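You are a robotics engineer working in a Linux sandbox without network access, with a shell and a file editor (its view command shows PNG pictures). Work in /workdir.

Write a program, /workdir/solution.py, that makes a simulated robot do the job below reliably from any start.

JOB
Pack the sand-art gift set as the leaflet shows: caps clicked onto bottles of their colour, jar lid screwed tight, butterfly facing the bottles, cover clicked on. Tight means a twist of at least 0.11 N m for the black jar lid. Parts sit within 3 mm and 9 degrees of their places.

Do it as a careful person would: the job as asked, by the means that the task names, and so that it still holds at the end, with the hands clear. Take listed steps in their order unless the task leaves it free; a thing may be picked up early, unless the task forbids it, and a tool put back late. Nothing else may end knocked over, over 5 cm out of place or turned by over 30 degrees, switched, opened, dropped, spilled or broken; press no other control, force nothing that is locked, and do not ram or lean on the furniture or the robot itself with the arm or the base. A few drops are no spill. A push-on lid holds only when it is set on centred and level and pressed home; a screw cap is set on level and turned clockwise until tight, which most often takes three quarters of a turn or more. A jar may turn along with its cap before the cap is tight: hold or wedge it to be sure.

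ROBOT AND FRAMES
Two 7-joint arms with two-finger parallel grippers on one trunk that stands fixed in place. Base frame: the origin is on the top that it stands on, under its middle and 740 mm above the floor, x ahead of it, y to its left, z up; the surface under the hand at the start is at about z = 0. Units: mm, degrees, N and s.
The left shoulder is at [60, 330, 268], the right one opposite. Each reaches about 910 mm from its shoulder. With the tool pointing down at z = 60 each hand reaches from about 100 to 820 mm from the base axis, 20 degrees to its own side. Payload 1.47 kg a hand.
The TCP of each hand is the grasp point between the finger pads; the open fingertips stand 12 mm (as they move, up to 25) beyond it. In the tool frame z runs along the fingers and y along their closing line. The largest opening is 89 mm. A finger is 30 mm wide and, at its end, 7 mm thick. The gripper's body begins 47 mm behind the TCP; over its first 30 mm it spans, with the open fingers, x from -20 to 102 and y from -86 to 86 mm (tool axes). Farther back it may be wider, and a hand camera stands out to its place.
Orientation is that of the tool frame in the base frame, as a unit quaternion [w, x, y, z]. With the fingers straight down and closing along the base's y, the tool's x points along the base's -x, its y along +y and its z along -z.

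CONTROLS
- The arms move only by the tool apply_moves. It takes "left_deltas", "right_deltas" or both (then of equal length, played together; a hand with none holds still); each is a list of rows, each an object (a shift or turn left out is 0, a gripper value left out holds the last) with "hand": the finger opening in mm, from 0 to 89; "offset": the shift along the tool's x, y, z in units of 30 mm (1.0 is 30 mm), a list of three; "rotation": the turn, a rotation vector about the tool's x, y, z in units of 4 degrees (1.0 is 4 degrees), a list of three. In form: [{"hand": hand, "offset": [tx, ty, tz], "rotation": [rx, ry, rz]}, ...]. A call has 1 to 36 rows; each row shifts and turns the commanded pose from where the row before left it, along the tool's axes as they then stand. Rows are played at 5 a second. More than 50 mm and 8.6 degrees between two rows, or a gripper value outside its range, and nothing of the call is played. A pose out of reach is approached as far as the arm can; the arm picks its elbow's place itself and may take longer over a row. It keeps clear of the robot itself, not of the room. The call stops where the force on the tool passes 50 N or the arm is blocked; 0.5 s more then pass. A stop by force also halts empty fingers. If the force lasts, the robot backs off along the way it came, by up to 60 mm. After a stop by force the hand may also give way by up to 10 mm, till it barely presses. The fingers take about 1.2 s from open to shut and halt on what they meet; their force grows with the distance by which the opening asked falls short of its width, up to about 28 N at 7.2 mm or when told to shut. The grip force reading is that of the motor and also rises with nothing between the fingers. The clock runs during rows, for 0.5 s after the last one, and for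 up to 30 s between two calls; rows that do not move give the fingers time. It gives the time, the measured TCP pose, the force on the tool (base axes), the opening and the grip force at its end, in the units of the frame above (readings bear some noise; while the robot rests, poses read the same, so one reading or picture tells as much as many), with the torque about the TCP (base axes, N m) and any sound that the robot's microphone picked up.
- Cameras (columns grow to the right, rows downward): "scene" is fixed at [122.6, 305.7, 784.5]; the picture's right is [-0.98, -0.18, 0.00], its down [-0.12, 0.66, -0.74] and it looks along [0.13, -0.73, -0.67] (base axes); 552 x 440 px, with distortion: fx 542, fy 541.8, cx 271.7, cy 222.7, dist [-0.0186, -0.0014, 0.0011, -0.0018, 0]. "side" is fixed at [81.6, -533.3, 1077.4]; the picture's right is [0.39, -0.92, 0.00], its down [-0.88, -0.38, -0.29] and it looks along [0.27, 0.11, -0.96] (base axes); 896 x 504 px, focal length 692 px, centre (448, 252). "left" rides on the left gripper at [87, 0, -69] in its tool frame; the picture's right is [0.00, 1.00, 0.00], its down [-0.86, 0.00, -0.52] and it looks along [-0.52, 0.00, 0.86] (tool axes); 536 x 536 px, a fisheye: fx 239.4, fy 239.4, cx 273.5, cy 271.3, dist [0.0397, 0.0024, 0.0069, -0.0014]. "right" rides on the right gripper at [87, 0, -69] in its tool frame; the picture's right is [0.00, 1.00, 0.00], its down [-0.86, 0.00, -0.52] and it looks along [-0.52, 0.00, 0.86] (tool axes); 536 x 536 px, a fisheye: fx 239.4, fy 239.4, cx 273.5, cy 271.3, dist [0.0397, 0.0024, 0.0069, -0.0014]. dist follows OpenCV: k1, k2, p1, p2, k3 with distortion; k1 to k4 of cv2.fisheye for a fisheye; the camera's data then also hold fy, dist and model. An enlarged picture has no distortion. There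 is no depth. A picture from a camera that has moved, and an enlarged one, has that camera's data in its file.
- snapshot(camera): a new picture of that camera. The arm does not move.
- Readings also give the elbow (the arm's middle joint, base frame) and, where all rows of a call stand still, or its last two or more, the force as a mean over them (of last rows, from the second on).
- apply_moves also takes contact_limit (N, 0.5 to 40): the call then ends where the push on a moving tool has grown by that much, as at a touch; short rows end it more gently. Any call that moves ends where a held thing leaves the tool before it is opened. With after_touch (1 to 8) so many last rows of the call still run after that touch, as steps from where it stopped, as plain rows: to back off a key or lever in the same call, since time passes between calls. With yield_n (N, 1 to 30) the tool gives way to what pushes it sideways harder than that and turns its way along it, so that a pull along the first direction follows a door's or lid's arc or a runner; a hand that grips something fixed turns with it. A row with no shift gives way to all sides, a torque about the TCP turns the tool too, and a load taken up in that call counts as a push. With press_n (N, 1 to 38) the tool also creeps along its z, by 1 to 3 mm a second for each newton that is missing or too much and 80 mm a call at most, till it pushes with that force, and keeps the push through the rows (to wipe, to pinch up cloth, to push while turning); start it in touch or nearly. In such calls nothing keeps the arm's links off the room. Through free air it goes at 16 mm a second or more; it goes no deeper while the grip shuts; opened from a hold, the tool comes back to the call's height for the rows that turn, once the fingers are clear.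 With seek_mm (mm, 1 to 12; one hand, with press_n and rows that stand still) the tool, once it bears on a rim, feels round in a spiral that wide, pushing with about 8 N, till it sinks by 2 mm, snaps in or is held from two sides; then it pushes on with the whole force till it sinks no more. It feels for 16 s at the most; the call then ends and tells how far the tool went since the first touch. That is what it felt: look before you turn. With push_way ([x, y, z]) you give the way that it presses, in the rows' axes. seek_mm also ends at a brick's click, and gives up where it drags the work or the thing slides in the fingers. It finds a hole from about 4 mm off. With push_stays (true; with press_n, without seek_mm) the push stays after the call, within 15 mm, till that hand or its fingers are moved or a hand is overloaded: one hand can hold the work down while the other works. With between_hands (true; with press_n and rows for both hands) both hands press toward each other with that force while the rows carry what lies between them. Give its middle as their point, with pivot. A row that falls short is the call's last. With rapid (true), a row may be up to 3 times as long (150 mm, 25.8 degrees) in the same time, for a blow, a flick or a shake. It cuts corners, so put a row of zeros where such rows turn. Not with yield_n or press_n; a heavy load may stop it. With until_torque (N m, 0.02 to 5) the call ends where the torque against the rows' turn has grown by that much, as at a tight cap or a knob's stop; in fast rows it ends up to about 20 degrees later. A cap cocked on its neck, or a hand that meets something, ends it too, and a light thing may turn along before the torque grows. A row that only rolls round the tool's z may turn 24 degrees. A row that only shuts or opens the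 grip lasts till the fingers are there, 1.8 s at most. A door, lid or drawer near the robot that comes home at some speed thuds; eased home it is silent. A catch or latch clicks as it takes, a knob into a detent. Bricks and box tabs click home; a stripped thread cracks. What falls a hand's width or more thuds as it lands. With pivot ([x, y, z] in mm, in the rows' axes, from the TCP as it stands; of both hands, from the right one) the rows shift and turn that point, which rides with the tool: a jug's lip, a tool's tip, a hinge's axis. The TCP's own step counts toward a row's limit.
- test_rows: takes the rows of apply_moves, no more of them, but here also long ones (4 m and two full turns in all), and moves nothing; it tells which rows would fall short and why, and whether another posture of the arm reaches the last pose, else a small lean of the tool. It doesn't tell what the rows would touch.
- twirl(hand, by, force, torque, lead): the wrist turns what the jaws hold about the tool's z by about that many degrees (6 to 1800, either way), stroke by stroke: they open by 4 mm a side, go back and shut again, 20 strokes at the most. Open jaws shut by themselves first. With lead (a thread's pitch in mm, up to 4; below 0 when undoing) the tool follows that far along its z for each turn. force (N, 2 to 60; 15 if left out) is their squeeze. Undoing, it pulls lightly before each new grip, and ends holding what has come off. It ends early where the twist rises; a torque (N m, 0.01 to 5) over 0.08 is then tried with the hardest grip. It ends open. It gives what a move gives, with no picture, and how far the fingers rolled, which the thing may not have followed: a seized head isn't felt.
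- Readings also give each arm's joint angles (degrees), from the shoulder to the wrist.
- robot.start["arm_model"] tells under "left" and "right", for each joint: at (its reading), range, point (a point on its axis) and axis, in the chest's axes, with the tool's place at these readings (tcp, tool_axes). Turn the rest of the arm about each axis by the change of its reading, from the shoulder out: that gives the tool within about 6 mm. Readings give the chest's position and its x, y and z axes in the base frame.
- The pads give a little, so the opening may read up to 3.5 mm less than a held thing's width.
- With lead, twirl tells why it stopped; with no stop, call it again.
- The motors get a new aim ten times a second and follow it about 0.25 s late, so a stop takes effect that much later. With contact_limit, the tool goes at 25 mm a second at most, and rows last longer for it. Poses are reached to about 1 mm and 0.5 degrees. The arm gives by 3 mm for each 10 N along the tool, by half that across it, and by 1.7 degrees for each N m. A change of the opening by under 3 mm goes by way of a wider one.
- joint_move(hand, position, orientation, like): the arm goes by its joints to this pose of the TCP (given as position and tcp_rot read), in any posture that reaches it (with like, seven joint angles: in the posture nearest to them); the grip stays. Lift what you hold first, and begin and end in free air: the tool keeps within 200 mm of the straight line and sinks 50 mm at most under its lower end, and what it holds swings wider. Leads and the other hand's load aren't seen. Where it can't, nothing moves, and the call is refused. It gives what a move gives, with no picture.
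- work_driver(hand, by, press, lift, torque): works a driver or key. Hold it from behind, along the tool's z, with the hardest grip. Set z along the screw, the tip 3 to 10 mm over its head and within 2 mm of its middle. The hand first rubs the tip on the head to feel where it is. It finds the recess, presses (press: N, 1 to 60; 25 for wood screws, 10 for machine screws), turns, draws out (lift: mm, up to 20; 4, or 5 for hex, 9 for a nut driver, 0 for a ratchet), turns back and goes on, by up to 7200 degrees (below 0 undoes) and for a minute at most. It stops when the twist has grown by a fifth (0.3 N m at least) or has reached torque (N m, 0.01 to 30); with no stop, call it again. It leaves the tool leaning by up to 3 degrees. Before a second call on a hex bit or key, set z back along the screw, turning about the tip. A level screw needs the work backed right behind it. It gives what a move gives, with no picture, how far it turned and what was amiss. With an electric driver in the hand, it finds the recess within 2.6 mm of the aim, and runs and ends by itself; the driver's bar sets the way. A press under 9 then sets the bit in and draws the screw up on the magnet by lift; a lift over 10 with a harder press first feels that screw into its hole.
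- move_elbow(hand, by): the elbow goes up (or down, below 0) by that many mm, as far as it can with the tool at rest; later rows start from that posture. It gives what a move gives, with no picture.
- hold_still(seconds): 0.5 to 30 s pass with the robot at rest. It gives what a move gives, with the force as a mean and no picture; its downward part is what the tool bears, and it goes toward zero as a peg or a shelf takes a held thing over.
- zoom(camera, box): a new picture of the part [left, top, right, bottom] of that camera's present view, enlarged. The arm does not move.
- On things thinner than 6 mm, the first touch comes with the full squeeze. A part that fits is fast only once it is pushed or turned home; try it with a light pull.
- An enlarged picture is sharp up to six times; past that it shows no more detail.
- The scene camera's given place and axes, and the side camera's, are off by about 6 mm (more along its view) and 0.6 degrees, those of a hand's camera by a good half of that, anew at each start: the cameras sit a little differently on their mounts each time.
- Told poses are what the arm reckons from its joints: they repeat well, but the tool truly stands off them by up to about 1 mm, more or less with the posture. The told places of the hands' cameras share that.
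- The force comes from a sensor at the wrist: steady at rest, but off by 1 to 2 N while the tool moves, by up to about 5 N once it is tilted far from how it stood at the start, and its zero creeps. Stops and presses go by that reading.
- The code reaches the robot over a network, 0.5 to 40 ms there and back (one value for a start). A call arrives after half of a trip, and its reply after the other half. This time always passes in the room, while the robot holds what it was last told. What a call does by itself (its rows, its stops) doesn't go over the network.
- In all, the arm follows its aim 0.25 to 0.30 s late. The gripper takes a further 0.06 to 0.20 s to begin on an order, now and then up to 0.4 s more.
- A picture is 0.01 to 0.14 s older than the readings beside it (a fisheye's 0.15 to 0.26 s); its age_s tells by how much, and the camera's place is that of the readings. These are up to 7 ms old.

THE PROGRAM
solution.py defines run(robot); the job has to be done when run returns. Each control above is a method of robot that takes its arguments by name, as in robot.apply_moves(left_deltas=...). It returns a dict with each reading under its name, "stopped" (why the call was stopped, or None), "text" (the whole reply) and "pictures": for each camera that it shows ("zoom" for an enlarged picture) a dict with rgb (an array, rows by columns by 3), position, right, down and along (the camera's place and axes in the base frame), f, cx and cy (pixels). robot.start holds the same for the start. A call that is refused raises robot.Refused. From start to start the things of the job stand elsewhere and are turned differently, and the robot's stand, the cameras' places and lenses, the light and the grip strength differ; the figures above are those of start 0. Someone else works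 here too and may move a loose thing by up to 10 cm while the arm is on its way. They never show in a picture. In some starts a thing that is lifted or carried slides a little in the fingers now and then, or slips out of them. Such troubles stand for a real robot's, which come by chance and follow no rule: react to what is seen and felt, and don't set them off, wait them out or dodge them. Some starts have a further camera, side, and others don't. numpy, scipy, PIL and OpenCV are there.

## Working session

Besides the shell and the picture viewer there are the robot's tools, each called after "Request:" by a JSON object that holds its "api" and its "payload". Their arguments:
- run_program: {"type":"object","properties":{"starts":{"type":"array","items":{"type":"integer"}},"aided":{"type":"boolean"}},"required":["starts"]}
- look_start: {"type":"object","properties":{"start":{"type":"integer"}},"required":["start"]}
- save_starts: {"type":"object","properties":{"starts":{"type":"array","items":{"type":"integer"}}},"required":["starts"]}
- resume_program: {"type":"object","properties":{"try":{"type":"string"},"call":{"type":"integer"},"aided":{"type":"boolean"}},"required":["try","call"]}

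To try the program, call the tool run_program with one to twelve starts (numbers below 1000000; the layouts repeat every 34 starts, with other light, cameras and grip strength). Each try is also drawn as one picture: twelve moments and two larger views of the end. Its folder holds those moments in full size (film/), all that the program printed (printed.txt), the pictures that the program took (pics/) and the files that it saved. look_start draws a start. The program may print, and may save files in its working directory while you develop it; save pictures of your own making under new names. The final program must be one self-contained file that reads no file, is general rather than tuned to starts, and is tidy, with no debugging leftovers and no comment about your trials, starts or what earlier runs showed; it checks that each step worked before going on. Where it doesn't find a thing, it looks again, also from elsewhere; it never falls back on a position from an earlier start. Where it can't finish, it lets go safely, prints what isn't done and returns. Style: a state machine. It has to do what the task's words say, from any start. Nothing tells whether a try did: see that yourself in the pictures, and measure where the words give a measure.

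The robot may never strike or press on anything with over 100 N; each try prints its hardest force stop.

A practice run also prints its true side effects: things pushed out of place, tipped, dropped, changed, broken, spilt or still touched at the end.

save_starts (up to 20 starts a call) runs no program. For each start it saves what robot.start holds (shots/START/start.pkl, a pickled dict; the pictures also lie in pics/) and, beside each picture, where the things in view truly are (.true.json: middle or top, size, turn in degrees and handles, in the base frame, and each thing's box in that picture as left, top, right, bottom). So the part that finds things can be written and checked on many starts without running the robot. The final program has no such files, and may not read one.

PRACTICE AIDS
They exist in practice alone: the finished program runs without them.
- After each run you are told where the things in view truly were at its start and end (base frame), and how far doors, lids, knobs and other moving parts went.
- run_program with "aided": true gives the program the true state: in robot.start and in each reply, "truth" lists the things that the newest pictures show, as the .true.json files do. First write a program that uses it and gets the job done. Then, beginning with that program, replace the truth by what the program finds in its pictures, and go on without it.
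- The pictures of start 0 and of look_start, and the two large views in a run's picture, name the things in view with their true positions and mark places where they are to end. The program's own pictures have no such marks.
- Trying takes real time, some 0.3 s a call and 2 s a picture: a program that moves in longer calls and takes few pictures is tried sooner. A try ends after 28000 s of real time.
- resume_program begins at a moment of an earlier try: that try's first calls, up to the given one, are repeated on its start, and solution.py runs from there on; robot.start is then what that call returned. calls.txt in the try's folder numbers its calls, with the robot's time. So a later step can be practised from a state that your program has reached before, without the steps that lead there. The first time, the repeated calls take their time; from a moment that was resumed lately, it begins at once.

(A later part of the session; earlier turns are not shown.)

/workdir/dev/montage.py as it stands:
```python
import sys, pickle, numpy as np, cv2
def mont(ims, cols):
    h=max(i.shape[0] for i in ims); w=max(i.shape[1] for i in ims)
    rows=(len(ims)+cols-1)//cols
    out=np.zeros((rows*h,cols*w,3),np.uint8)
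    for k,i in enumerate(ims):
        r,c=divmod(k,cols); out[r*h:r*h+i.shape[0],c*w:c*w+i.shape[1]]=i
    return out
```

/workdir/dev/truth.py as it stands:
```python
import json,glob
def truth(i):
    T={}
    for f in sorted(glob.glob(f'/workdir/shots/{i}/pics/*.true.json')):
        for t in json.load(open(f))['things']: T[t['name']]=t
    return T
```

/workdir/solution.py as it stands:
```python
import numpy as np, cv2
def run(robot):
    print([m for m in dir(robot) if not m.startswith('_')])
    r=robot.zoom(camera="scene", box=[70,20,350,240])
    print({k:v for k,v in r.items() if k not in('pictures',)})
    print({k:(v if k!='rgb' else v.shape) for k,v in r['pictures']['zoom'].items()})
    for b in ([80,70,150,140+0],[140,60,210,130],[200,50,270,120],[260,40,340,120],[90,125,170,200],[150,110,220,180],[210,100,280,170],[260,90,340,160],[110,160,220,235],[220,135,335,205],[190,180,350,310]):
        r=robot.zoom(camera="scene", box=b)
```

View /workdir/runs/003_start23/pics/000_scene.png

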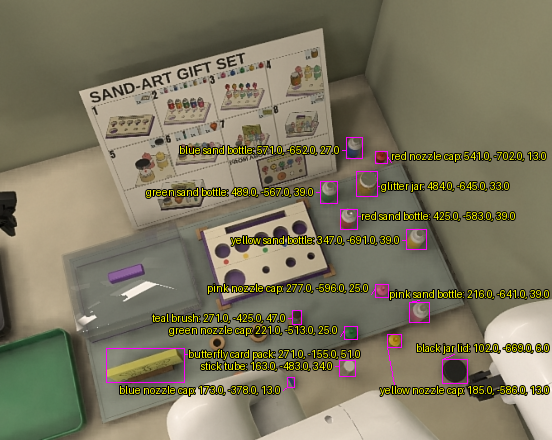

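View /workdir/view/a.png

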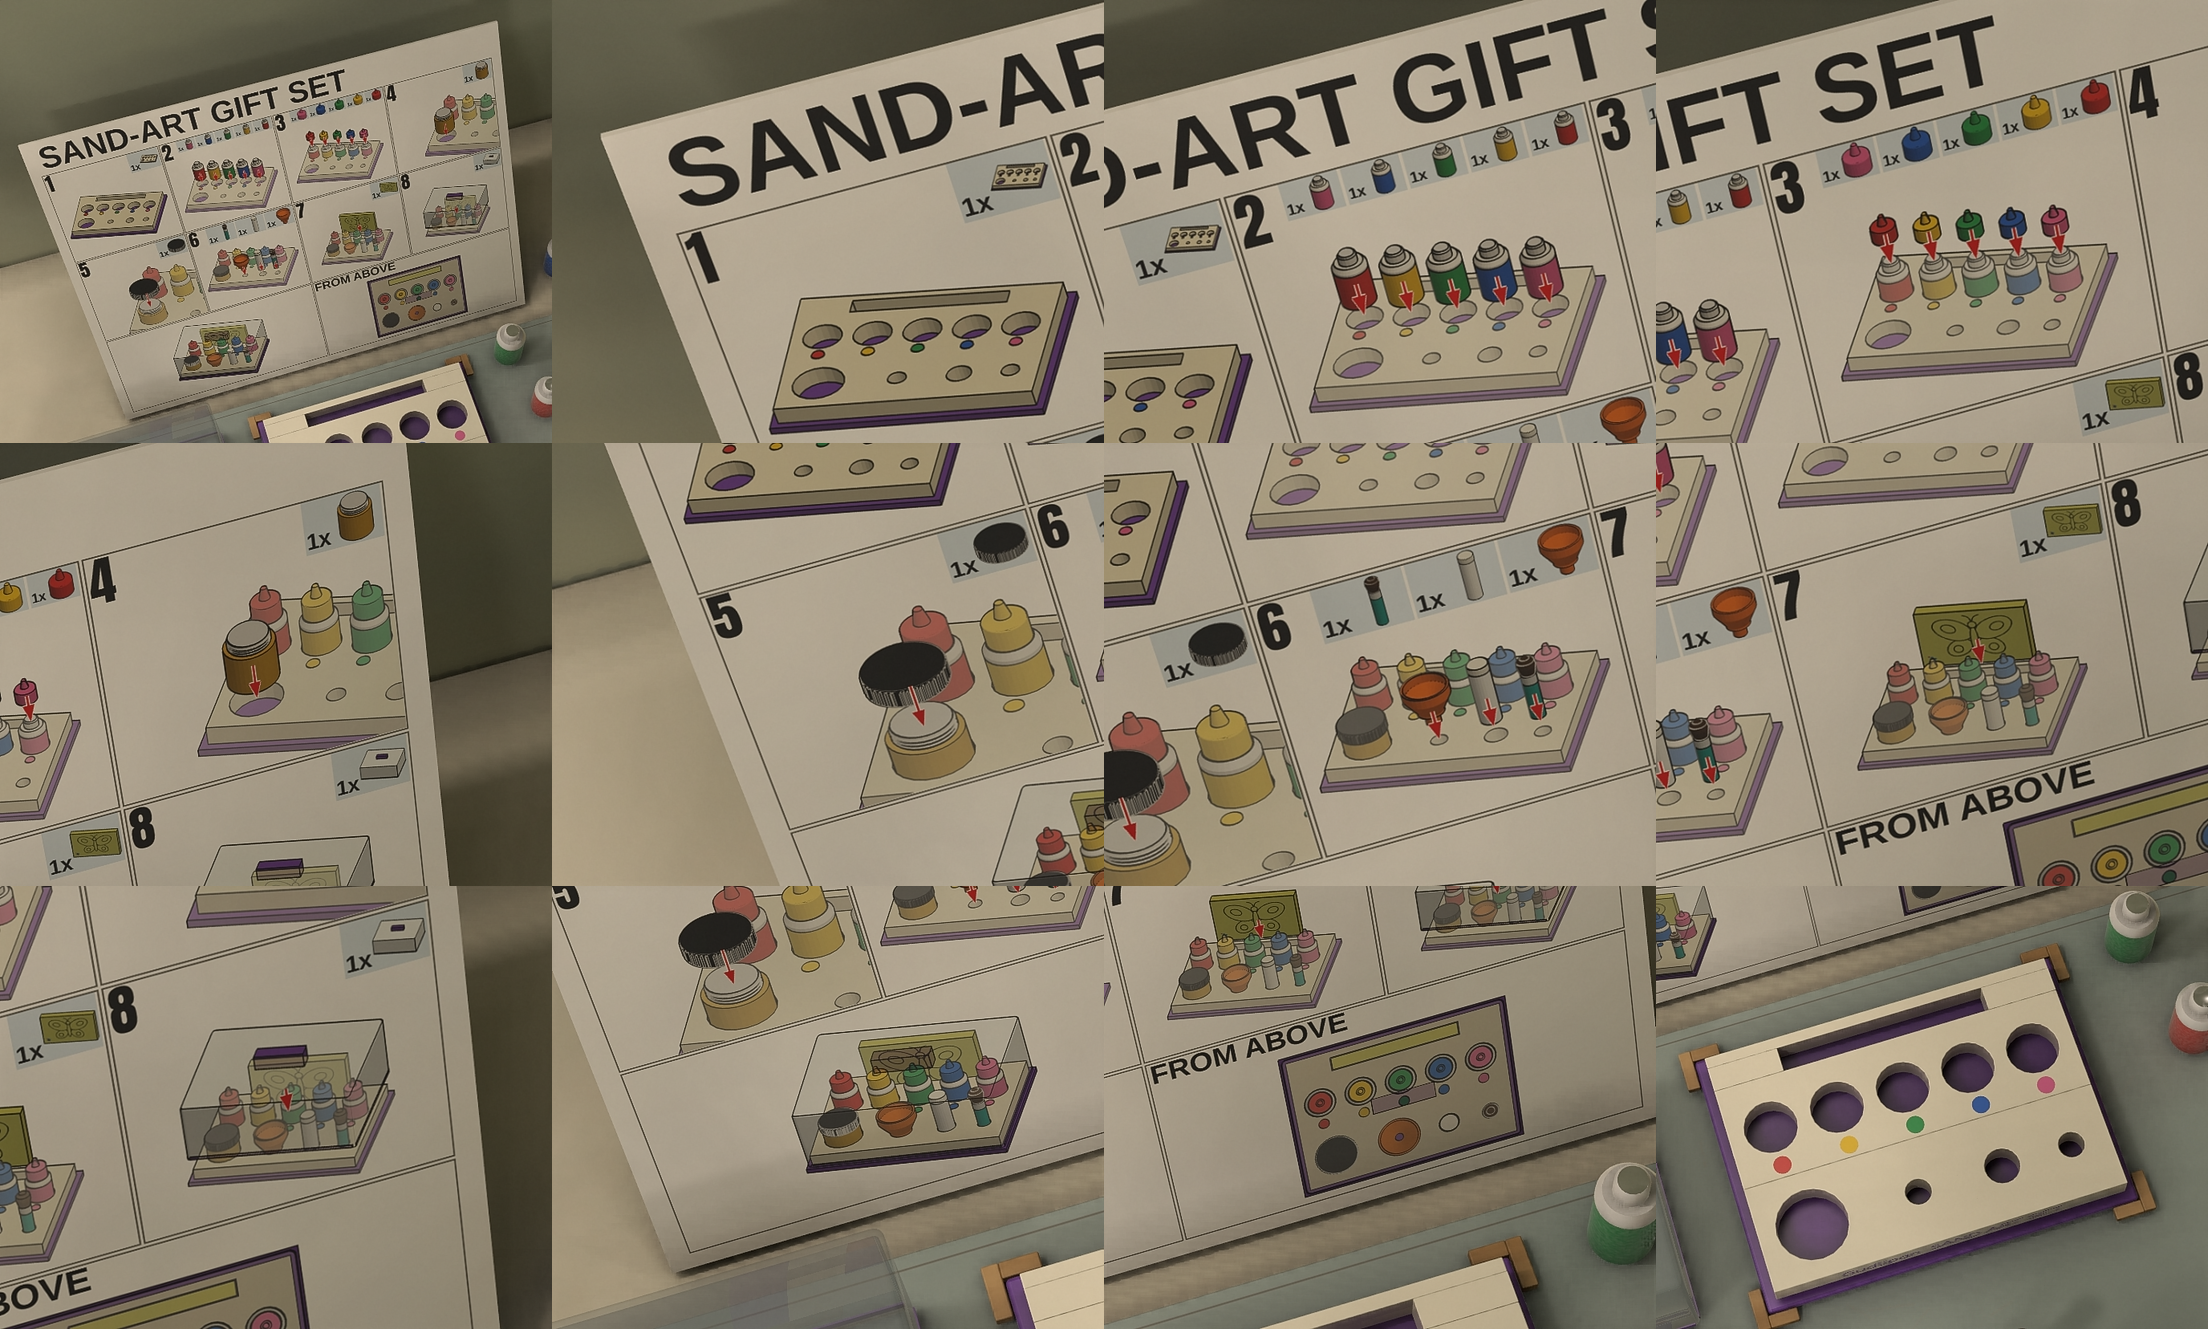

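```bash
cd /workdir; cat > dev/base.py <<'E'
import numpy as np, cv2, pickle, time
from scipy.spatial.transform import Rotation as Rot
def quat_to_mat(q):
    return Rot.from_quat([q[1],q[2],q[3],q[0]]).as_matrix()
def mat_to_quat(R):
    x,y,z,w=Rot.from_matrix(R).as_quat(); return [w,x,y,z]
DOWN=np.diag([-1.,1.,-1.])
def tool_rot(yaw=0.,pitch=0.,roll=0.):
    return Rot.from_euler('z',yaw,degrees=True).as_matrix()@DOWN@Rot.from_euler('y',pitch,degrees=True).as_matrix()@Rot.from_euler('x',roll,degrees=True).as_matrix()
class Cam:
    def __init__(s,p):
        s.p=np.array(p['position'],float)
        s.R=np.array([p['right'],p['down'],p['along']],float).T
        u,_,vt=np.linalg.svd(s.R); s.R=u@vt
        s.f=p['f']; s.fy=p.get('fy',p['f']); s.c=np.array([p['cx'],p['cy']]); s.model=p.get('model'); s.dist=np.array(p.get('dist',[0]*5),float)
        s.rgb=p.get('rgb')
    def project(s,P):
        P=np.asarray(P,float); q=(P-s.p)@s.R
        if s.model=='fisheye':
            r=np.hypot(q[...,0],q[...,1]); th=np.arctan2(r,q[...,2]); t2=th*th; k=s.dist
            d=th*(1+t2*(k[0]+t2*(k[1]+t2*(k[2]+t2*k[3]))))/np.maximum(r,1e-9)
            x,y=q[...,0]*d,q[...,1]*d
        else:
            x,y=q[...,0]/q[...,2],q[...,1]/q[...,2]
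            if s.model=='radial':
                k=s.dist; r2=x*x+y*y; g=1+r2*(k[0]+r2*(k[1]+r2*k[4]))
                x,y=x*g+2*k[2]*x*y+k[3]*(r2+2*x*x),y*g+k[2]*(r2+2*y*y)+2*k[3]*x*y
        return np.stack([x*s.f+s.c[0],y*s.fy+s.c[1]],-1)
    def rays(s,uv):
        uv=np.asarray(uv,float); x=(uv[...,0]-s.c[0])/s.f; y=(uv[...,1]-s.c[1])/s.fy
        if s.model=='fisheye':
            d=np.hypot(x,y); th=d.copy(); k=s.dist
            for _ in range(10):
                t2=th*th; th=d/(1+t2*(k[0]+t2*(k[1]+t2*(k[2]+t2*k[3]))))
            g=np.sin(th)/np.maximum(d,1e-9); q=np.stack([x*g,y*g,np.cos(th)],-1)
        else:
            if s.model=='radial':
                x0,y0=x,y; k=s.dist
                for _ in range(8):
                    r2=x*x+y*y; g=1+r2*(k[0]+r2*(k[1]+r2*k[4]))
                    x,y=(x0-2*k[2]*x*y-k[3]*(r2+2*x*x))/g,(y0-k[2]*(r2+2*y*y)-2*k[3]*x*y)/g
            q=np.stack([x,y,np.ones_like(x)],-1); q/=np.linalg.norm(q,axis=-1,keepdims=True)
        return q@s.R.T
    def on_plane(s,uv,z):
        d=s.rays(uv); return s.p+d*((z-s.p[2])/d[...,2])[...,None]
    def ortho(s,x0,x1,y0,y1,z,res):
        xs=np.arange(x1,x0,-1/res); ys=np.arange(y1,y0,-1/res)
        Y,X=np.meshgrid(ys,xs); uv=s.project(np.stack([X,Y,np.full_like(X,z)],-1)).astype(np.float32)
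        return cv2.remap(s.rgb,uv[...,0],uv[...,1],cv2.INTER_CUBIC)
class Hand:
    def __init__(s,robot,side):
        s.robot=robot; s.side=side; s.read(robot.start)
    def read(s,r):
        s.last=r; s.p=np.array(r[s.side+'_position']); s.R=quat_to_mat(r[s.side+'_tcp_rot'])
        s.F=np.array(r[s.side+'_contact_force']); s.T=np.array(r[s.side+'_torque']); s.w=r[s.side+'_gripper_width']; s.g=r[s.side+'_grip_force']; s.q=np.array(r[s.side+'_joint angles'])
        return r
    def rows(s,p,R,p0=None,R0=None,step=40.,turn=8.,hand=None):
        p0=s.p if p0 is None else p0; R0=s.R if R0 is None else R0
        R=R0 if R is None else R
        rv=Rot.from_matrix(R0.T@R).as_rotvec(degrees=True); d=np.array(p,float)-p0
        n=int(max(1,np.ceil(np.linalg.norm(d)/step),np.ceil(np.linalg.norm(rv)/turn)))
        out=[]
        for i in range(n):
            Ri=R0@Rot.from_rotvec(rv*i/n,degrees=True).as_matrix()
            row={'offset':(Ri.T@d/n/30).tolist(),'rotation':(rv/n/4).tolist()}
            if hand is not None: row['hand']=hand
            out.append(row)
        return out
    def play(s,rows,**kw):
        return s.read(s.robot.apply_moves(**{s.side+'_deltas':rows},**kw))
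    def go(s,p,R=None,step=40.,turn=8.,hand=None,**kw):
        rows=s.rows(p,R,step=step,turn=turn,hand=hand)
        for i in range(0,len(rows),36): r=s.play(rows[i:i+36],**kw)
        return r
    def grip(s,w): return s.play([{'hand':w}])
    def show(s,tag=''):
        rv=Rot.from_matrix(s.R@DOWN.T).as_euler('ZYX',degrees=True)
        extra={k:v for k,v in s.last.items() if not(k.startswith(('left_','right_','chest')) or k in('text','pictures','truth','time_s')) and v is not None}
        print(tag,'t',s.last.get('time_s'),'p',s.p,'ypr',rv.round(1),'F',s.F,'T',s.T,'w',s.w,'g',s.g,extra)
SAVED=[]
def keep(r,tag=''):
    for k,p in r['pictures'].items(): SAVED.append((tag,k,p,{a:b for a,b in r.items() if a not in('pictures','text')}))
def dump():
    pickle.dump(SAVED,open('saved.pkl','wb'))
E
cat > dev/e1.py <<'E'
def run(robot):
    import os
    print(os.getcwd(), os.path.exists('/workdir/dev/base.py'))
    h=Hand(robot,'right')
    t0=time.time()
    r=h.go([300,-550,330],tool_rot(0)); print(r['text']); print(list(r['pictures']),time.time()-t0); keep(r,'a')
    h.show()
    for p,yaw,pitch in [([330,-560,300],0,-30),([330,-300,300],0,-30),([400,-400,200],0,-30),([400,-400,150],90,0),([400,-400,150],-90,0),([400,-400,150],0,0)]:
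        t0=time.time()
        r=h.go(p,tool_rot(yaw,pitch)); h.show(str((p,yaw,pitch))); print(h.q,time.time()-t0)
        r=robot.snapshot(camera='right'); keep(r,'s'); print(r['text'][:300])
        r=robot.zoom(camera='right',box=[168,168,368,368]); keep(r,'z'); print(r['text'])
    r=robot.snapshot(camera='scene'); keep(r)
    dump()
E
cat dev/base.py dev/e1.py > solution.py
```

```text
(no output)
```

Request:
{"api": "run_program", "payload": {"starts": [23]}}

```text
start 23: the program ran to its end; ended at 17 s after 20 calls; force stops 0; side effects: none; picture: runs/005_start23/film.png
truly, at the start (base frame, mm): red sand bottle middle [425.0, -583.0, 39.0], turned 39.0 degrees; yellow sand bottle middle [347.0, -691.0, 39.0], turned -69.0 degrees; green sand bottle middle [489.0, -567.0, 39.0], turned -154.0 degrees; blue sand bottle middle [571.0, -652.0, 27.0], turned -115.0 degrees; pink sand bottle middle [216.0, -641.0, 39.0], turned 40.0 degrees; glitter jar middle [484.0, -645.0, 33.0], turned 158.0 degrees; orange funnel middle [193.0, -300.0, 22.0], turned 9.0 degrees; stick tube middle [163.0, -483.0, 34.0], turned -124.0 degrees; teal brush middle [271.0, -425.0, 47.0], turned -90.0 degrees; butterfly card pack middle [271.0, -155.0, 51.0], turned -90.0 degrees; red nozzle cap middle [541.0, -702.0, 13.0], turned -35.0 degrees; yellow nozzle cap middle [185.0, -586.0, 13.0], turned 93.0 degrees; green nozzle cap middle [221.0, -513.0, 25.0], turned -24.0 degrees; blue nozzle cap middle [173.0, -378.0, 13.0], turned -63.0 degrees; pink nozzle cap middle [277.0, -596.0, 25.0], turned 155.0 degrees; black jar lid middle [102.0, -669.0, 6.0], turned -176.0 degrees
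truly, at the end (base frame, mm): red sand bottle middle [425.0, -583.0, 39.0], turned 39.0 degrees; yellow sand bottle middle [347.0, -691.0, 39.0], turned -69.0 degrees; green sand bottle middle [489.0, -567.0, 39.0], turned -154.0 degrees; blue sand bottle middle [571.0, -652.0, 27.0], turned -115.0 degrees; pink sand bottle middle [216.0, -641.0, 39.0], turned 40.0 degrees; glitter jar middle [484.0, -645.0, 33.0], turned 158.0 degrees; orange funnel middle [193.0, -300.0, 22.0], turned 9.0 degrees; stick tube middle [163.0, -483.0, 34.0], turned -124.0 degrees; teal brush middle [271.0, -425.0, 47.0], turned -90.0 degrees; butterfly card pack middle [271.0, -155.0, 51.0], turned -90.0 degrees; red nozzle cap middle [541.0, -702.0, 13.0], turned -35.0 degrees; yellow nozzle cap middle [185.0, -586.0, 13.0], turned 93.0 degrees; green nozzle cap middle [221.0, -513.0, 25.0], turned -24.0 degrees; blue nozzle cap middle [173.0, -378.0, 13.0], turned -63.0 degrees; pink nozzle cap middle [277.0, -596.0, 25.0], turned 155.0 degrees; black jar lid middle [102.0, -669.0, 6.0], turned -176.0 degrees
7.6, 12.2, 83.7, 124.7]
right_elbow: [45.0, -210.0, 539.8]
right joints allow a turn about the tool's z of: [110.0, -360.0]
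chest position: [-0.0, 0.0, 267.9]
chest axes: [[1.0, 0.0001, 0.0], [-0.0001, 1.0, 0.0], [0.0, 0.0, 1.0]]
[] 2.3821299076080322
 t 2.2 p [ 299.8 -549.4  330.2] ypr [0.  0.1 0. ] F [-0.4 -0.1 -0.1] T [ 0.01 -0.05  0.01] w 88.9 g 0.1 {"right joints allow a turn about the tool's z of": [110.0, -360.0]}
([330, -560, 300], 0, -30) t 3.5 p [ 330.1 -561.1  300.3] ypr [ -0.1 -30.    0.3] F [ 0.5  1.4 -0.5] T [-0.2   0.01 -0.08] w 88.9 g 0.0 {"right joints allow a turn about the tool's z of": [80.0, -360.0]}
[-65.8 -40.5   9.4 146.5  36.1  61.5 108. ] 1.4050445556640625
taken
2.39 times; it has an f, cx and cy of its own
([330, -300, 300], 0, -30) t 5.5 p [ 330.  -299.8  298.3] ypr [  0.1 -30.2  -0.3] F [ 0.5  1.1 -0.6] T [-0.16  0.   -0.06] w 88.9 g 0.0 {"right joints allow a turn about the tool's z of": [20.0, -360.0]}
[-46.2 -87.9  29.2 159.9  47.7  80.6 144.7] 1.8425569534301758
taken
2.39 times; it has an f, cx and cy of its own
([400, -400, 200], 0, -30) t 6.9 p [ 400.1 -399.8  199.9] ypr [  0.2 -30.    0.1] F [ 0.2  1.3 -0.6] T [-0.18 -0.04 -0.09] w 88.9 g 0.0 {"right joints allow a turn about the tool's z of": [60.0, -360.0]}
[-58.7 -56.8  44.  163.5  66.3  51.3 119. ] 1.3247694969177246
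taken
2.39 times; it has an f, cx and cy of its own
([400, -400, 150], 90, 0) t 9.9 p [ 400.5 -399.7  151.2] ypr [89.9 -0.  -0.2] F [-0.3 -0.1  0. ] T [ 0.01 -0.03  0.  ] w 88.9 g 0.2 {"right joints allow a turn about the tool's z of": [140.0, -250.0]}
[-63.  -27.1  50.1 147.4  25.9  53.6  58. ] 2.7598273754119873
taken
2.39 times; it has an f, cx and cy of its own
([400, -400, 150], -90, 0) t 14.7 p [ 399.7 -401.5  148.6] ypr [-68.5  -0.2  -0.3] F [-0.4  0.2 -0.1] T [-0.02 -0.07 -0.01] w 88.9 g 0.2 {'right hand out of reach, approached as far as the arm can': 'row 21 (row 21: joint 2, 7 at its end (1 is at the shoulder); short by 1.0 mm and 6.0 degrees)', "right joints allow a turn about the tool's z of": [0.0, -360.0]}
[-118.2 -115.9   57.1  139.8   82.7  130.3  175.5] 4.964068174362183
taken
2.39 times; it has an f, cx and cy of its own
([400, -400, 150], 0, 0) t 17.1 p [ 400.  -399.4  150.1] ypr [0.1 0.2 0.2] F [-0.3 -0.2 -0.1] T [ 0.03 -0.05 -0.01] w 88.9 g 0.1 {"right joints allow a turn about the tool's z of": [60.0, -330.0]}
[-105.4  -92.6   66.2  140.7   72.7  107.2  111.7] 2.323864221572876
taken
2.39 times; it has an f, cx and cy of its own
```

```bash
cd /workdir; ls runs/*/ | tail -20; d=$(ls -d runs/* | tail -1); cat $d/printed.txt; ls $d/pics; cat $d/calls.txt
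```

```text
runs/003_start23/:
pics

runs/004_start23/:
calls.txt
film
film.png
pics
printed.txt
solution.py

runs/005_start23/:
calls.txt
film
film.png
pics
printed.txt
saved.pkl
solution.py
/workdir/runs/005_start23 True
time_s: 2.2
left_position: [463.0, -12.0, 322.8]
left_tcp_rot: [0.0, -0.001, 1.0, 0.0]
left_contact_force: [0.0, 0.1, -0.2]
left_torque: [-0.01, -0.01, 0.0]
left_gripper_width: 88.9
left_grip_force: 0.0
left_joint angles: [33.4, 10.0, 7.7, 89.2, -1.4, 80.9, -138.7]
left_elbow: [141.0, 267.9, 548.0]
right_position: [299.8, -549.4, 330.2]
right_tcp_rot: [-0.001, 0.0, 1.0, 0.0]
right_contact_force: [-0.4, -0.1, -0.1]
right_torque: [0.01, -0.05, 0.01]
right_gripper_width: 88.9
right_grip_force: 0.1
right_joint angles: [-73.2, -33.1, 22.7, 127.6, 12.2, 83.7, 124.7]
right_elbow: [45.0, -210.0, 539.8]
right joints allow a turn about the tool's z of: [110.0, -360.0]
chest position: [-0.0, 0.0, 267.9]
chest axes: [[1.0, 0.0001, 0.0], [-0.0001, 1.0, 0.0], [0.0, 0.0, 1.0]]
[] 2.3821299076080322
 t 2.2 p [ 299.8 -549.4  330.2] ypr [0.  0.1 0. ] F [-0.4 -0.1 -0.1] T [ 0.01 -0.05  0.01] w 88.9 g 0.1 {"right joints allow a turn about the tool's z of": [110.0, -360.0]}
([330, -560, 300], 0, -30) t 3.5 p [ 330.1 -561.1  300.3] ypr [ -0.1 -30.    0.3] F [ 0.5  1.4 -0.5] T [-0.2   0.01 -0.08] w 88.9 g 0.0 {"right joints allow a turn about the tool's z of": [80.0, -360.0]}
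[-65.8 -40.5   9.4 146.5  36.1  61.5 108. ] 1.4050445556640625
taken
2.39 times; it has an f, cx and cy of its own
([330, -300, 300], 0, -30) t 5.5 p [ 330.  -299.8  298.3] ypr [  0.1 -30.2  -0.3] F [ 0.5  1.1 -0.6] T [-0.16  0.   -0.06] w 88.9 g 0.0 {"right joints allow a turn about the tool's z of": [20.0, -360.0]}
[-46.2 -87.9  29.2 159.9  47.7  80.6 144.7] 1.8425569534301758
taken
2.39 times; it has an f, cx and cy of its own
([400, -400, 200], 0, -30) t 6.9 p [ 400.1 -399.8  199.9] ypr [  0.2 -30.    0.1] F [ 0.2  1.3 -0.6] T [-0.18 -0.04 -0.09] w 88.9 g 0.0 {"right joints allow a turn about the tool's z of": [60.0, -360.0]}
[-58.7 -56.8  44.  163.5  66.3  51.3 119. ] 1.3247694969177246
taken
2.39 times; it has an f, cx and cy of its own
([400, -400, 150], 90, 0) t 9.9 p [ 400.5 -399.7  151.2] ypr [89.9 -0.  -0.2] F [-0.3 -0.1  0. ] T [ 0.01 -0.03  0.  ] w 88.9 g 0.2 {"right joints allow a turn about the tool's z of": [140.0, -250.0]}
[-63.  -27.1  50.1 147.4  25.9  53.6  58. ] 2.7598273754119873
taken
2.39 times; it has an f, cx and cy of its own
([400, -400, 150], -90, 0) t 14.7 p [ 399.7 -401.5  148.6] ypr [-68.5  -0.2  -0.3] F [-0.4  0.2 -0.1] T [-0.02 -0.07 -0.01] w 88.9 g 0.2 {'right hand out of reach, approached as far as the arm can': 'row 21 (row 21: joint 2, 7 at its end (1 is at the shoulder); short by 1.0 mm and 6.0 degrees)', "right joints allow a turn about the tool's z of": [0.0, -360.0]}
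[-118.2 -115.9   57.1  139.8   82.7  130.3  175.5] 4.964068174362183
taken
2.39 times; it has an f, cx and cy of its own
([400, -400, 150], 0, 0) t 17.1 p [ 400.  -399.4  150.1] ypr [0.1 0.2 0.2] F [-0.3 -0.2 -0.1] T [ 0.03 -0.05 -0.01] w 88.9 g 0.1 {"right joints allow a turn about the tool's z of": [60.0, -330.0]}
[-105.4  -92.6   66.2  140.7   72.7  107.2  111.7] 2.323864221572876
taken
2.39 times; it has an f, cx and cy of its own
000_left.json
000_left.png
000_right.json
000_right.png
000_scene.json
000_scene.png
000_side.json
000_side.png
003_right.json
003_right.png
004_zoom.json
004_zoom.png
007_right.json
007_right.png
008_zoom.json
008_zoom.png
010_right.json
010_right.png
011_zoom.json
011_zoom.png
013_right.json
013_right.png
014_zoom.json
014_zoom.png
017_right.json
017_right.png
018_zoom.json
018_zoom.png
020_right.json
020_right.png
021_zoom.json
021_zoom.png
022_scene.json
022_scene.png
1 2.2 s apply_moves
2 3.5 s apply_moves
3 3.5 s snapshot
4 3.5 s zoom
5 5.5 s apply_moves
6 5.5 s snapshot
7 5.5 s zoom
8 6.9 s apply_moves
9 6.9 s snapshot
10 6.9 s zoom
11 9.9 s apply_moves
12 9.9 s snapshot
13 9.9 s zoom
14 14.7 s apply_moves
15 14.7 s snapshot
16 14.7 s zoom
17 17.1 s apply_moves
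18 17.1 s snapshot
19 17.1 s zoom
20 17.1 s snapshot
```

```bash
cd /workdir; python3 - <<'E'
import sys; sys.path.insert(0,'dev')
from montage import *
import glob
d='runs/005_start23/pics/'
fs=[d+f for f in ['003_right.png','007_right.png','010_right.png','013_right.png','020_right.png','011_zoom.png','021_zoom.png','022_scene.png']]
cv2.imwrite('view/a.png',mont([cv2.imread(f) for f in fs],4))
E
cat runs/005_start23/pics/011_zoom.json; cat runs/005_start23/pics/010_right.json; python3 -c "
import cv2; print(cv2.imread('/workdir/runs/005_start23/pics/011_zoom.png').shape)"
```

```text
{"position": [290.6, -400.9, 216.4], "right": [-0.0026, 1.0, 0.0032], "down": [0.4825, -0.0015, 0.8759], "along": [0.8759, 0.0039, -0.4825], "f": 571.3, "cx": 284.3, "cy": 277.8, "age_s": 0.157}{"position": [290.6, -400.9, 216.4], "right": [-0.0027, 1.0, 0.0033], "down": [0.4827, -0.0016, 0.8758], "along": [0.8758, 0.004, -0.4826], "f": 239.4, "cx": 273.5, "cy": 271.3, "fy": 239.4, "dist": [0.0397, 0.0024, 0.0069, -0.0014], "model": "fisheye", "age_s": 0.18}(536, 536, 3)
```

View /workdir/view/a.png

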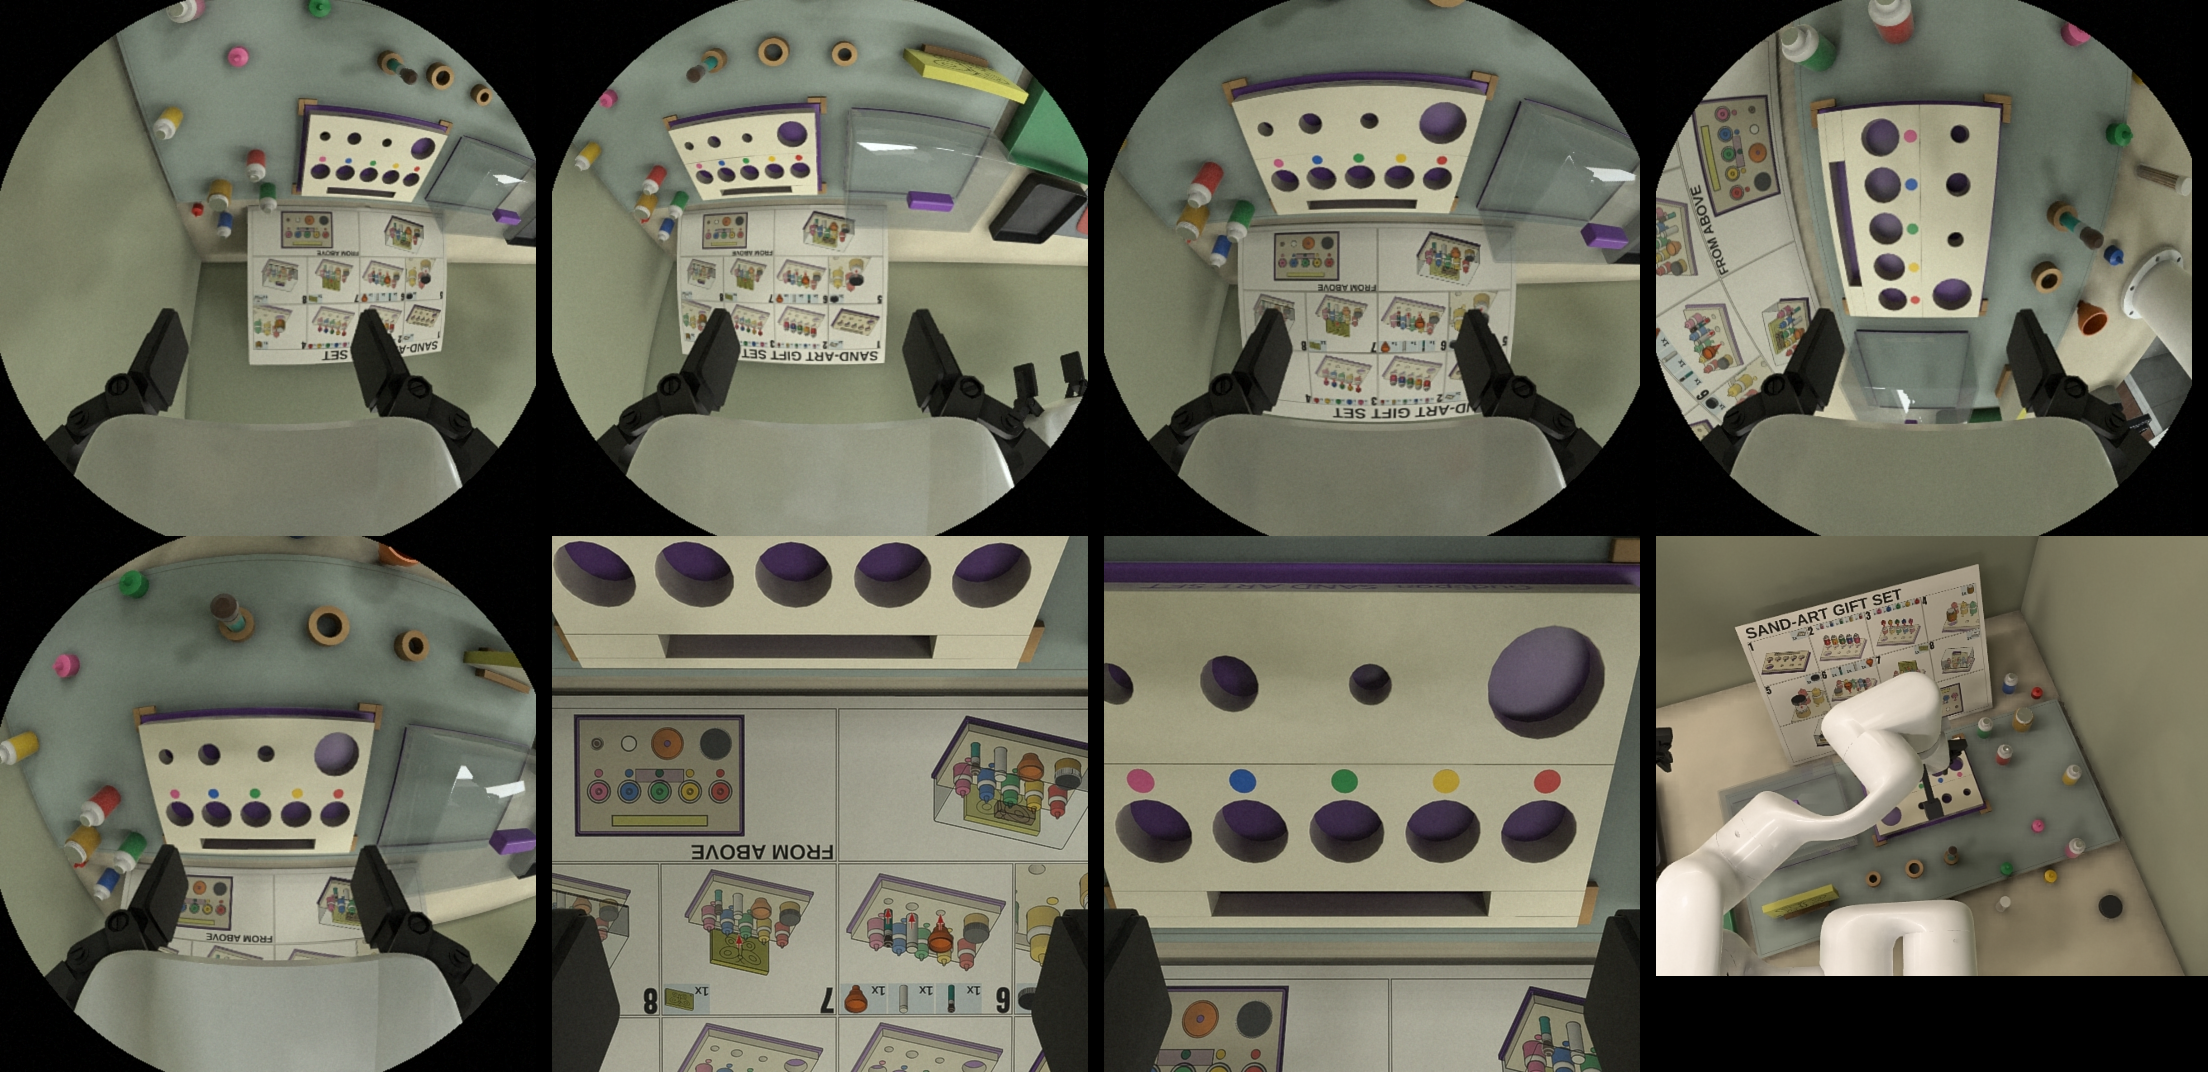

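```bash
cd /workdir; cat > dev/tools.py <<'E'
import sys; sys.path.insert(0,'/workdir/dev')
from base import *
from montage import mont
from truth import truth
import json,glob
def loadpic(png):
    p=json.load(open(png[:-4]+'.json')); p['rgb']=cv2.imread(png)[:,:,::-1].copy(); return p
def grid_ortho(cam,x0,x1,y0,y1,z,res,step=50):
    im=cam.ortho(x0,x1,y0,y1,z,res)[:,:,::-1].copy()
    for x in range(int(np.ceil(x0/step))*step,int(x1),step):
        r=int(round((x1-x)*res)); cv2.line(im,(0,r),(12,r),(0,0,255),1); cv2.putText(im,str(x),(14,r+4),0,.4,(0,0,255),1)
        for y in range(int(np.ceil(y0/step))*step,int(y1),step):
            c=int(round((y1-y)*res)); cv2.drawMarker(im,(c,r),(0,0,255),cv2.MARKER_CROSS,5,1)
    for y in range(int(np.ceil(y0/step))*step,int(y1),step):
        c=int(round((y1-y)*res)); cv2.putText(im,str(y),(c-14,12),0,.4,(0,0,255),1)
    return im
E
python3 - <<'E'
import sys; sys.path.insert(0,'dev')
from tools import *
S={i:pickle.load(open(f'shots/{i}/start.pkl','rb')) for i in range(34)}
a=grid_ortho(Cam(S[23]['pictures']['scene']),-100,800,-850,100,0,1.0)
b=grid_ortho(Cam(loadpic('runs/005_start23/pics/003_right.png')),-100,800,-850,100,0,1.0)
cv2.imwrite('view/a.png',mont([a,b],2))
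L=[]
for i in range(34):
    T=truth(i)
    for n,t in T.items():
        c=np.array(t['centre']); d=np.hypot(c[0]-60,c[1]+330)
        if d<185: L.append((round(d),i,n,t['centre'],t['tilt'],t['yaw']))
for l in sorted(L): print(l)
E
```

```text
(98, 14, 'blue nozzle cap', [140.0, -274.0, 13.0], 0, -70.0)
(103, 28, 'yellow sand bottle', [163.0, -339.0, 14.0], 90, 90.0)
(107, 9, 'glitter jar', [167.0, -336.0, 21.0], 0, -60.0)
(115, 4, 'green sand bottle', [172.0, -304.0, 14.0], 90, 96.0)
(115, 24, 'black jar lid', [146.0, -253.0, 6.0], 0, -103.0)
(116, 19, 'blue sand bottle', [176.0, -328.0, 27.0], 0, 178.0)
(119, 8, 'yellow nozzle cap', [179.0, -334.0, 13.0], 0, -174.0)
(119, 28, 'pink nozzle cap', [162.0, -391.0, 13.0], 0, -98.0)
(119, 29, 'black jar lid', [173.0, -294.0, 6.0], 0, -41.0)
(120, 19, 'black jar lid', [130.0, -232.0, 6.0], 0, -162.0)
(120, 26, 'pink nozzle cap', [174.0, -367.0, 13.0], 0, -86.0)
(123, 1, 'black jar lid', [153.0, -249.0, 6.0], 0, -46.0)
(123, 11, 'glitter jar', [182.0, -343.0, 21.0], 0, 53.0)
(123, 23, 'blue nozzle cap', [173.0, -378.0, 13.0], 0, -63.0)
(125, 29, 'yellow nozzle cap', [183.0, -353.0, 13.0], 0, -121.0)
(125, 32, 'stick tube', [185.0, -329.0, 34.0], 0, 116.0)
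(126, 28, 'blue nozzle cap', [168.0, -265.0, 9.0], 127, 103.0)
(128, 20, 'orange funnel', [188.0, -327.0, 22.0], 0, 51.0)
(129, 7, 'green sand bottle', [187.0, -351.0, 27.0], 0, 83.0)
(129, 10, 'pink nozzle cap', [182.0, -287.0, 13.0], 0, 48.0)
(131, 5, 'pink nozzle cap', [178.0, -387.0, 13.0], 0, -86.0)
(131, 15, 'orange funnel', [187.0, -297.0, 22.0], 0, 95.0)
(131, 31, 'yellow nozzle cap', [191.0, -325.0, 13.0], 0, 35.0)
(132, 31, 'stick tube', [163.0, -412.0, 34.0], 0, 151.0)
(133, 7, 'stick tube', [172.0, -258.0, 34.0], 0, -22.0)
(133, 22, 'red sand bottle', [180.0, -388.0, 14.0], 90, 90.0)
(136, 23, 'orange funnel', [193.0, -300.0, 22.0], 0, 9.0)
(136, 25, 'green sand bottle', [192.0, -363.0, 27.0], 0, 169.0)
(137, 0, 'blue nozzle cap', [162.0, -421.0, 13.0], 0, 27.0)
(138, 27, 'green sand bottle', [186.0, -274.0, 27.0], 0, 149.0)
(139, 13, 'blue nozzle cap', [181.0, -399.0, 13.0], 0, -148.0)
(139, 16, 'blue nozzle cap', [190.0, -379.0, 16.0], 35, 77.0)
(142, 8, 'pink sand bottle', [190.0, -386.0, 27.0], 0, -138.0)
(142, 30, 'blue sand bottle', [182.0, -258.0, 27.0], 0, 133.0)
(145, 14, 'blue sand bottle', [124.0, -460.0, 14.0], 90, -93.0)
(145, 32, 'yellow nozzle cap', [187.0, -401.0, 13.0], 0, 107.0)
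(146, 18, 'pink sand bottle', [180.0, -413.0, 27.0], 0, -156.0)
(147, 15, 'yellow nozzle cap', [183.0, -249.0, 13.0], 0, 104.0)
(148, 12, 'green nozzle cap', [175.0, -423.0, 11.0], 90, 95.0)
(149, 4, 'stick tube', [176.0, -236.0, 34.0], 0, 120.0)
(153, 6, 'blue sand bottle', [186.0, -243.0, 27.0], 0, 112.0)
(153, 10, 'blue nozzle cap', [184.0, -240.0, 13.0], 0, 166.0)
(154, 6, 'red sand bottle', [175.0, -433.0, 14.0], 90, 98.0)
(154, 14, 'glitter jar', [213.0, -310.0, 33.0], 0, 136.0)
(154, 17, 'yellow nozzle cap', [189.0, -414.0, 13.0], 0, 146.0)
(155, 20, 'pink sand bottle', [161.0, -447.0, 27.0], 0, 133.0)
(156, 1, 'blue sand bottle', [186.0, -422.0, 27.0], 0, -47.0)
(158, 16, 'pink nozzle cap', [216.0, -306.0, 25.0], 0, 166.0)
(159, 3, 'black jar lid', [197.0, -250.0, 14.0], 27, 52.0)
(160, 9, 'red nozzle cap', [176.0, -440.0, 13.0], 0, -2.0)
(160, 29, 'green nozzle cap', [192.0, -420.0, 13.0], 0, -23.0)
(160, 31, 'blue nozzle cap', [210.0, -385.0, 25.0], 0, 179.0)
(161, 11, 'black jar lid', [200.0, -410.0, 16.0], 31, 147.0)
(161, 21, 'orange funnel', [220.0, -314.0, 34.0], 0, 21.0)
(162, 30, 'black jar lid', [202.0, -407.0, 16.0], 35, 41.0)
(164, 4, 'blue nozzle cap', [218.0, -374.0, 25.0], 0, -113.0)
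(164, 13, 'red sand bottle', [223.0, -314.0, 39.0], 0, -26.0)
(165, 10, 'green nozzle cap', [190.0, -431.0, 13.0], 0, 24.0)
(167, 16, 'green nozzle cap', [188.0, -437.0, 13.0], 0, -29.0)
(167, 32, 'green nozzle cap', [169.0, -203.0, 9.0], 127, 18.0)
(168, 1, 'green sand bottle', [225.0, -296.0, 39.0], 0, -34.0)
(168, 2, 'pink nozzle cap', [225.0, -298.0, 25.0], 0, -87.0)
(168, 9, 'yellow nozzle cap', [212.0, -402.0, 25.0], 0, 9.0)
(168, 18, 'red nozzle cap', [163.0, -463.0, 13.0], 0, 177.0)
(168, 33, 'stick tube', [224.0, -368.0, 46.0], 0, 76.0)
(169, 4, 'yellow sand bottle', [157.0, -468.0, 14.0], 90, 83.0)
(169, 5, 'stick tube', [190.0, -438.0, 34.0], 0, -144.0)
(170, 12, 'red sand bottle', [217.0, -266.0, 39.0], 0, -125.0)
(170, 19, 'red sand bottle', [228.0, -355.0, 39.0], 0, 134.0)
(171, 11, 'yellow nozzle cap', [190.0, -219.0, 13.0], 0, 91.0)
(171, 18, 'orange funnel', [193.0, -222.0, 14.0], 67, -35.0)
(171, 22, 'blue sand bottle', [229.0, -301.0, 39.0], 0, 94.0)
(172, 18, 'red sand bottle', [229.0, -300.0, 39.0], 0, 65.0)
(172, 32, 'blue nozzle cap', [220.0, -266.0, 25.0], 0, -22.0)
(172, 33, 'black jar lid', [201.0, -428.0, 16.0], 33, -175.0)
(173, 24, 'red sand bottle', [164.0, -468.0, 27.0], 0, 123.0)
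(174, 15, 'black jar lid', [160.0, -472.0, 6.0], 0, -98.0)
(174, 22, 'glitter jar', [177.0, -459.0, 21.0], 0, 126.0)
(174, 24, 'yellow nozzle cap', [215.0, -252.0, 25.0], 0, -177.0)
(176, 17, 'stick tube', [167.0, -190.0, 34.0], 0, 151.0)
(176, 25, 'pink nozzle cap', [216.0, -411.0, 25.0], 0, -173.0)
(180, 0, 'blue sand bottle', [240.0, -337.0, 39.0], 0, 35.0)
(180, 2, 'orange funnel', [221.0, -410.0, 34.0], 0, 15.0)
(180, 33, 'green sand bottle', [228.0, -265.0, 39.0], 0, 152.0)
(181, 3, 'red sand bottle', [154.0, -175.0, 14.0], 90, 89.0)
(181, 29, 'blue sand bottle', [237.0, -290.0, 39.0], 0, -140.0)
(182, 29, 'green sand bottle', [164.0, -479.0, 27.0], 0, -151.0)
(183, 7, 'orange funnel', [237.0, -285.0, 34.0], 0, 57.0)
(183, 9, 'green nozzle cap', [166.0, -181.0, 13.0], 0, 179.0)
(184, 3, 'stick tube', [237.0, -381.0, 46.0], 0, 66.0)
(184, 23, 'stick tube', [163.0, -483.0, 34.0], 0, -124.0)
(184, 27, 'green nozzle cap', [171.0, -477.0, 9.0], 127, -57.0)
```

View /workdir/view/a.png

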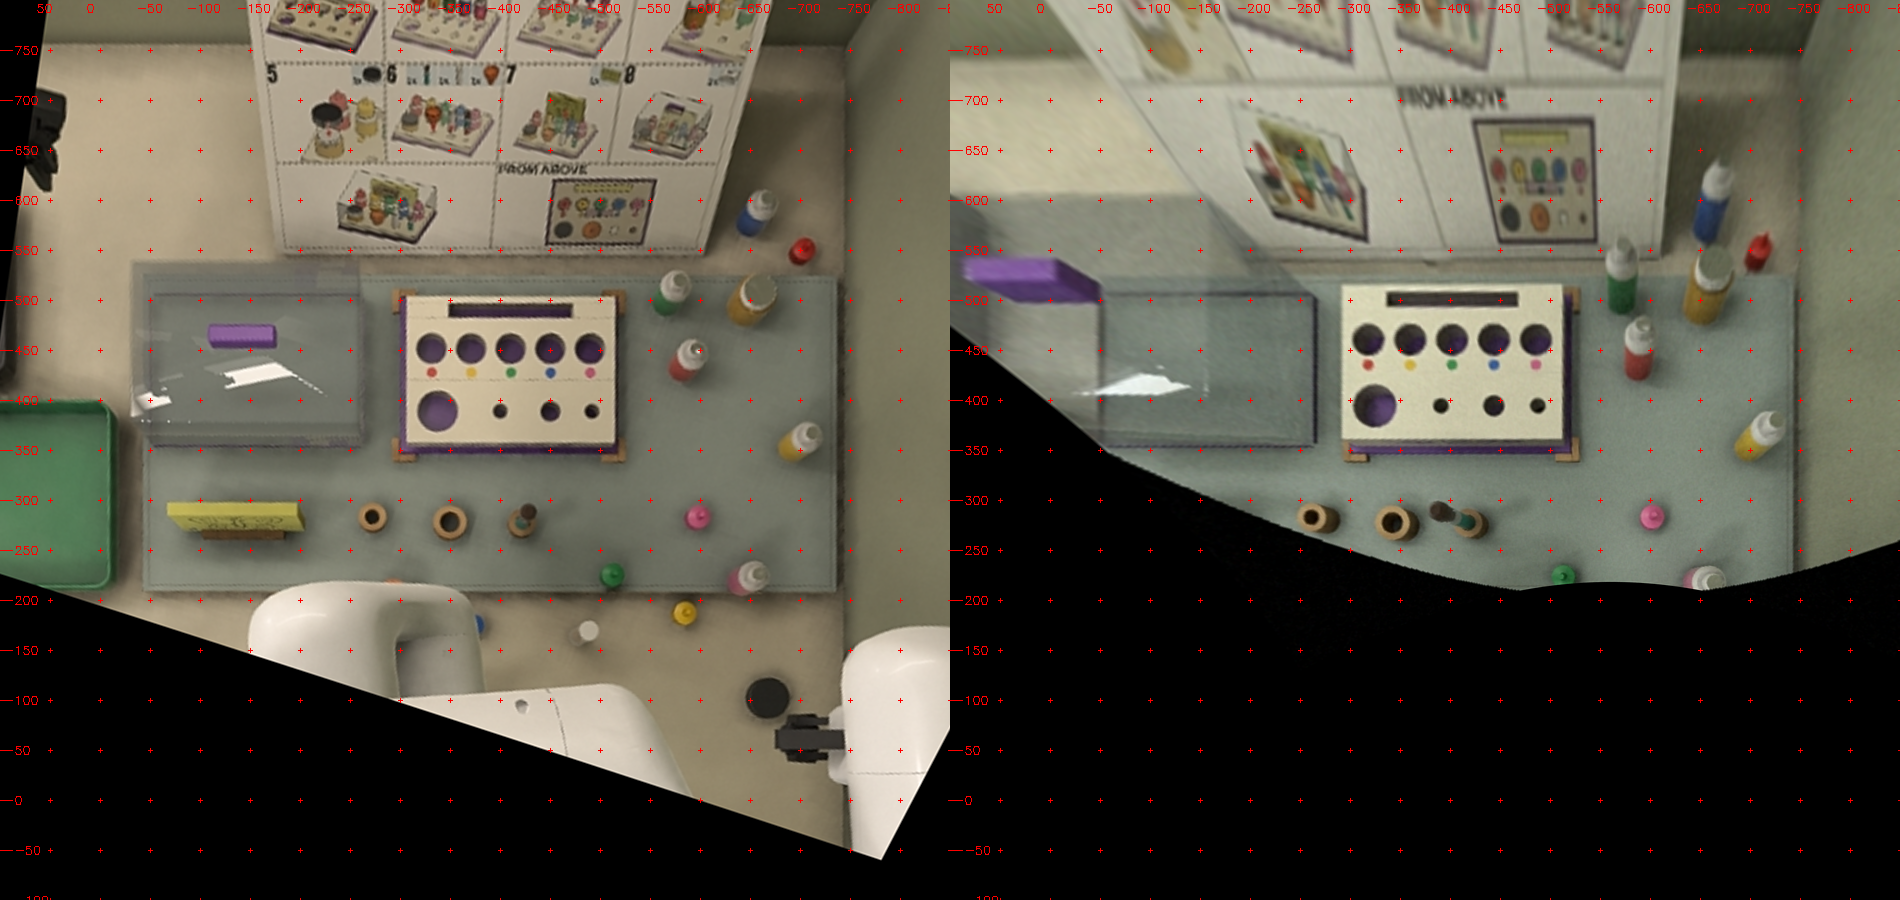

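```bash
cd /workdir; python3 - <<'E'
import sys; sys.path.insert(0,'dev')
from tools import *
S={i:pickle.load(open(f'shots/{i}/start.pkl','rb')) for i in range(34)}
ims=[]
for i,c in [(2,'side'),(3,'side'),(13,'side'),(14,'scene'),(18,'side'),(24,'side'),(27,'side'),(30,'side'),(31,'side')]:
    a=grid_ortho(Cam(S[i]['pictures'][c]),-150,850,-900,500,0,0.5,100); cv2.putText(a,str(i),(40,60),0,1,(0,255,255),2); ims.append(a)
cv2.imwrite('view/a.png',mont(ims,3))
E
```

```text
(no output)
```

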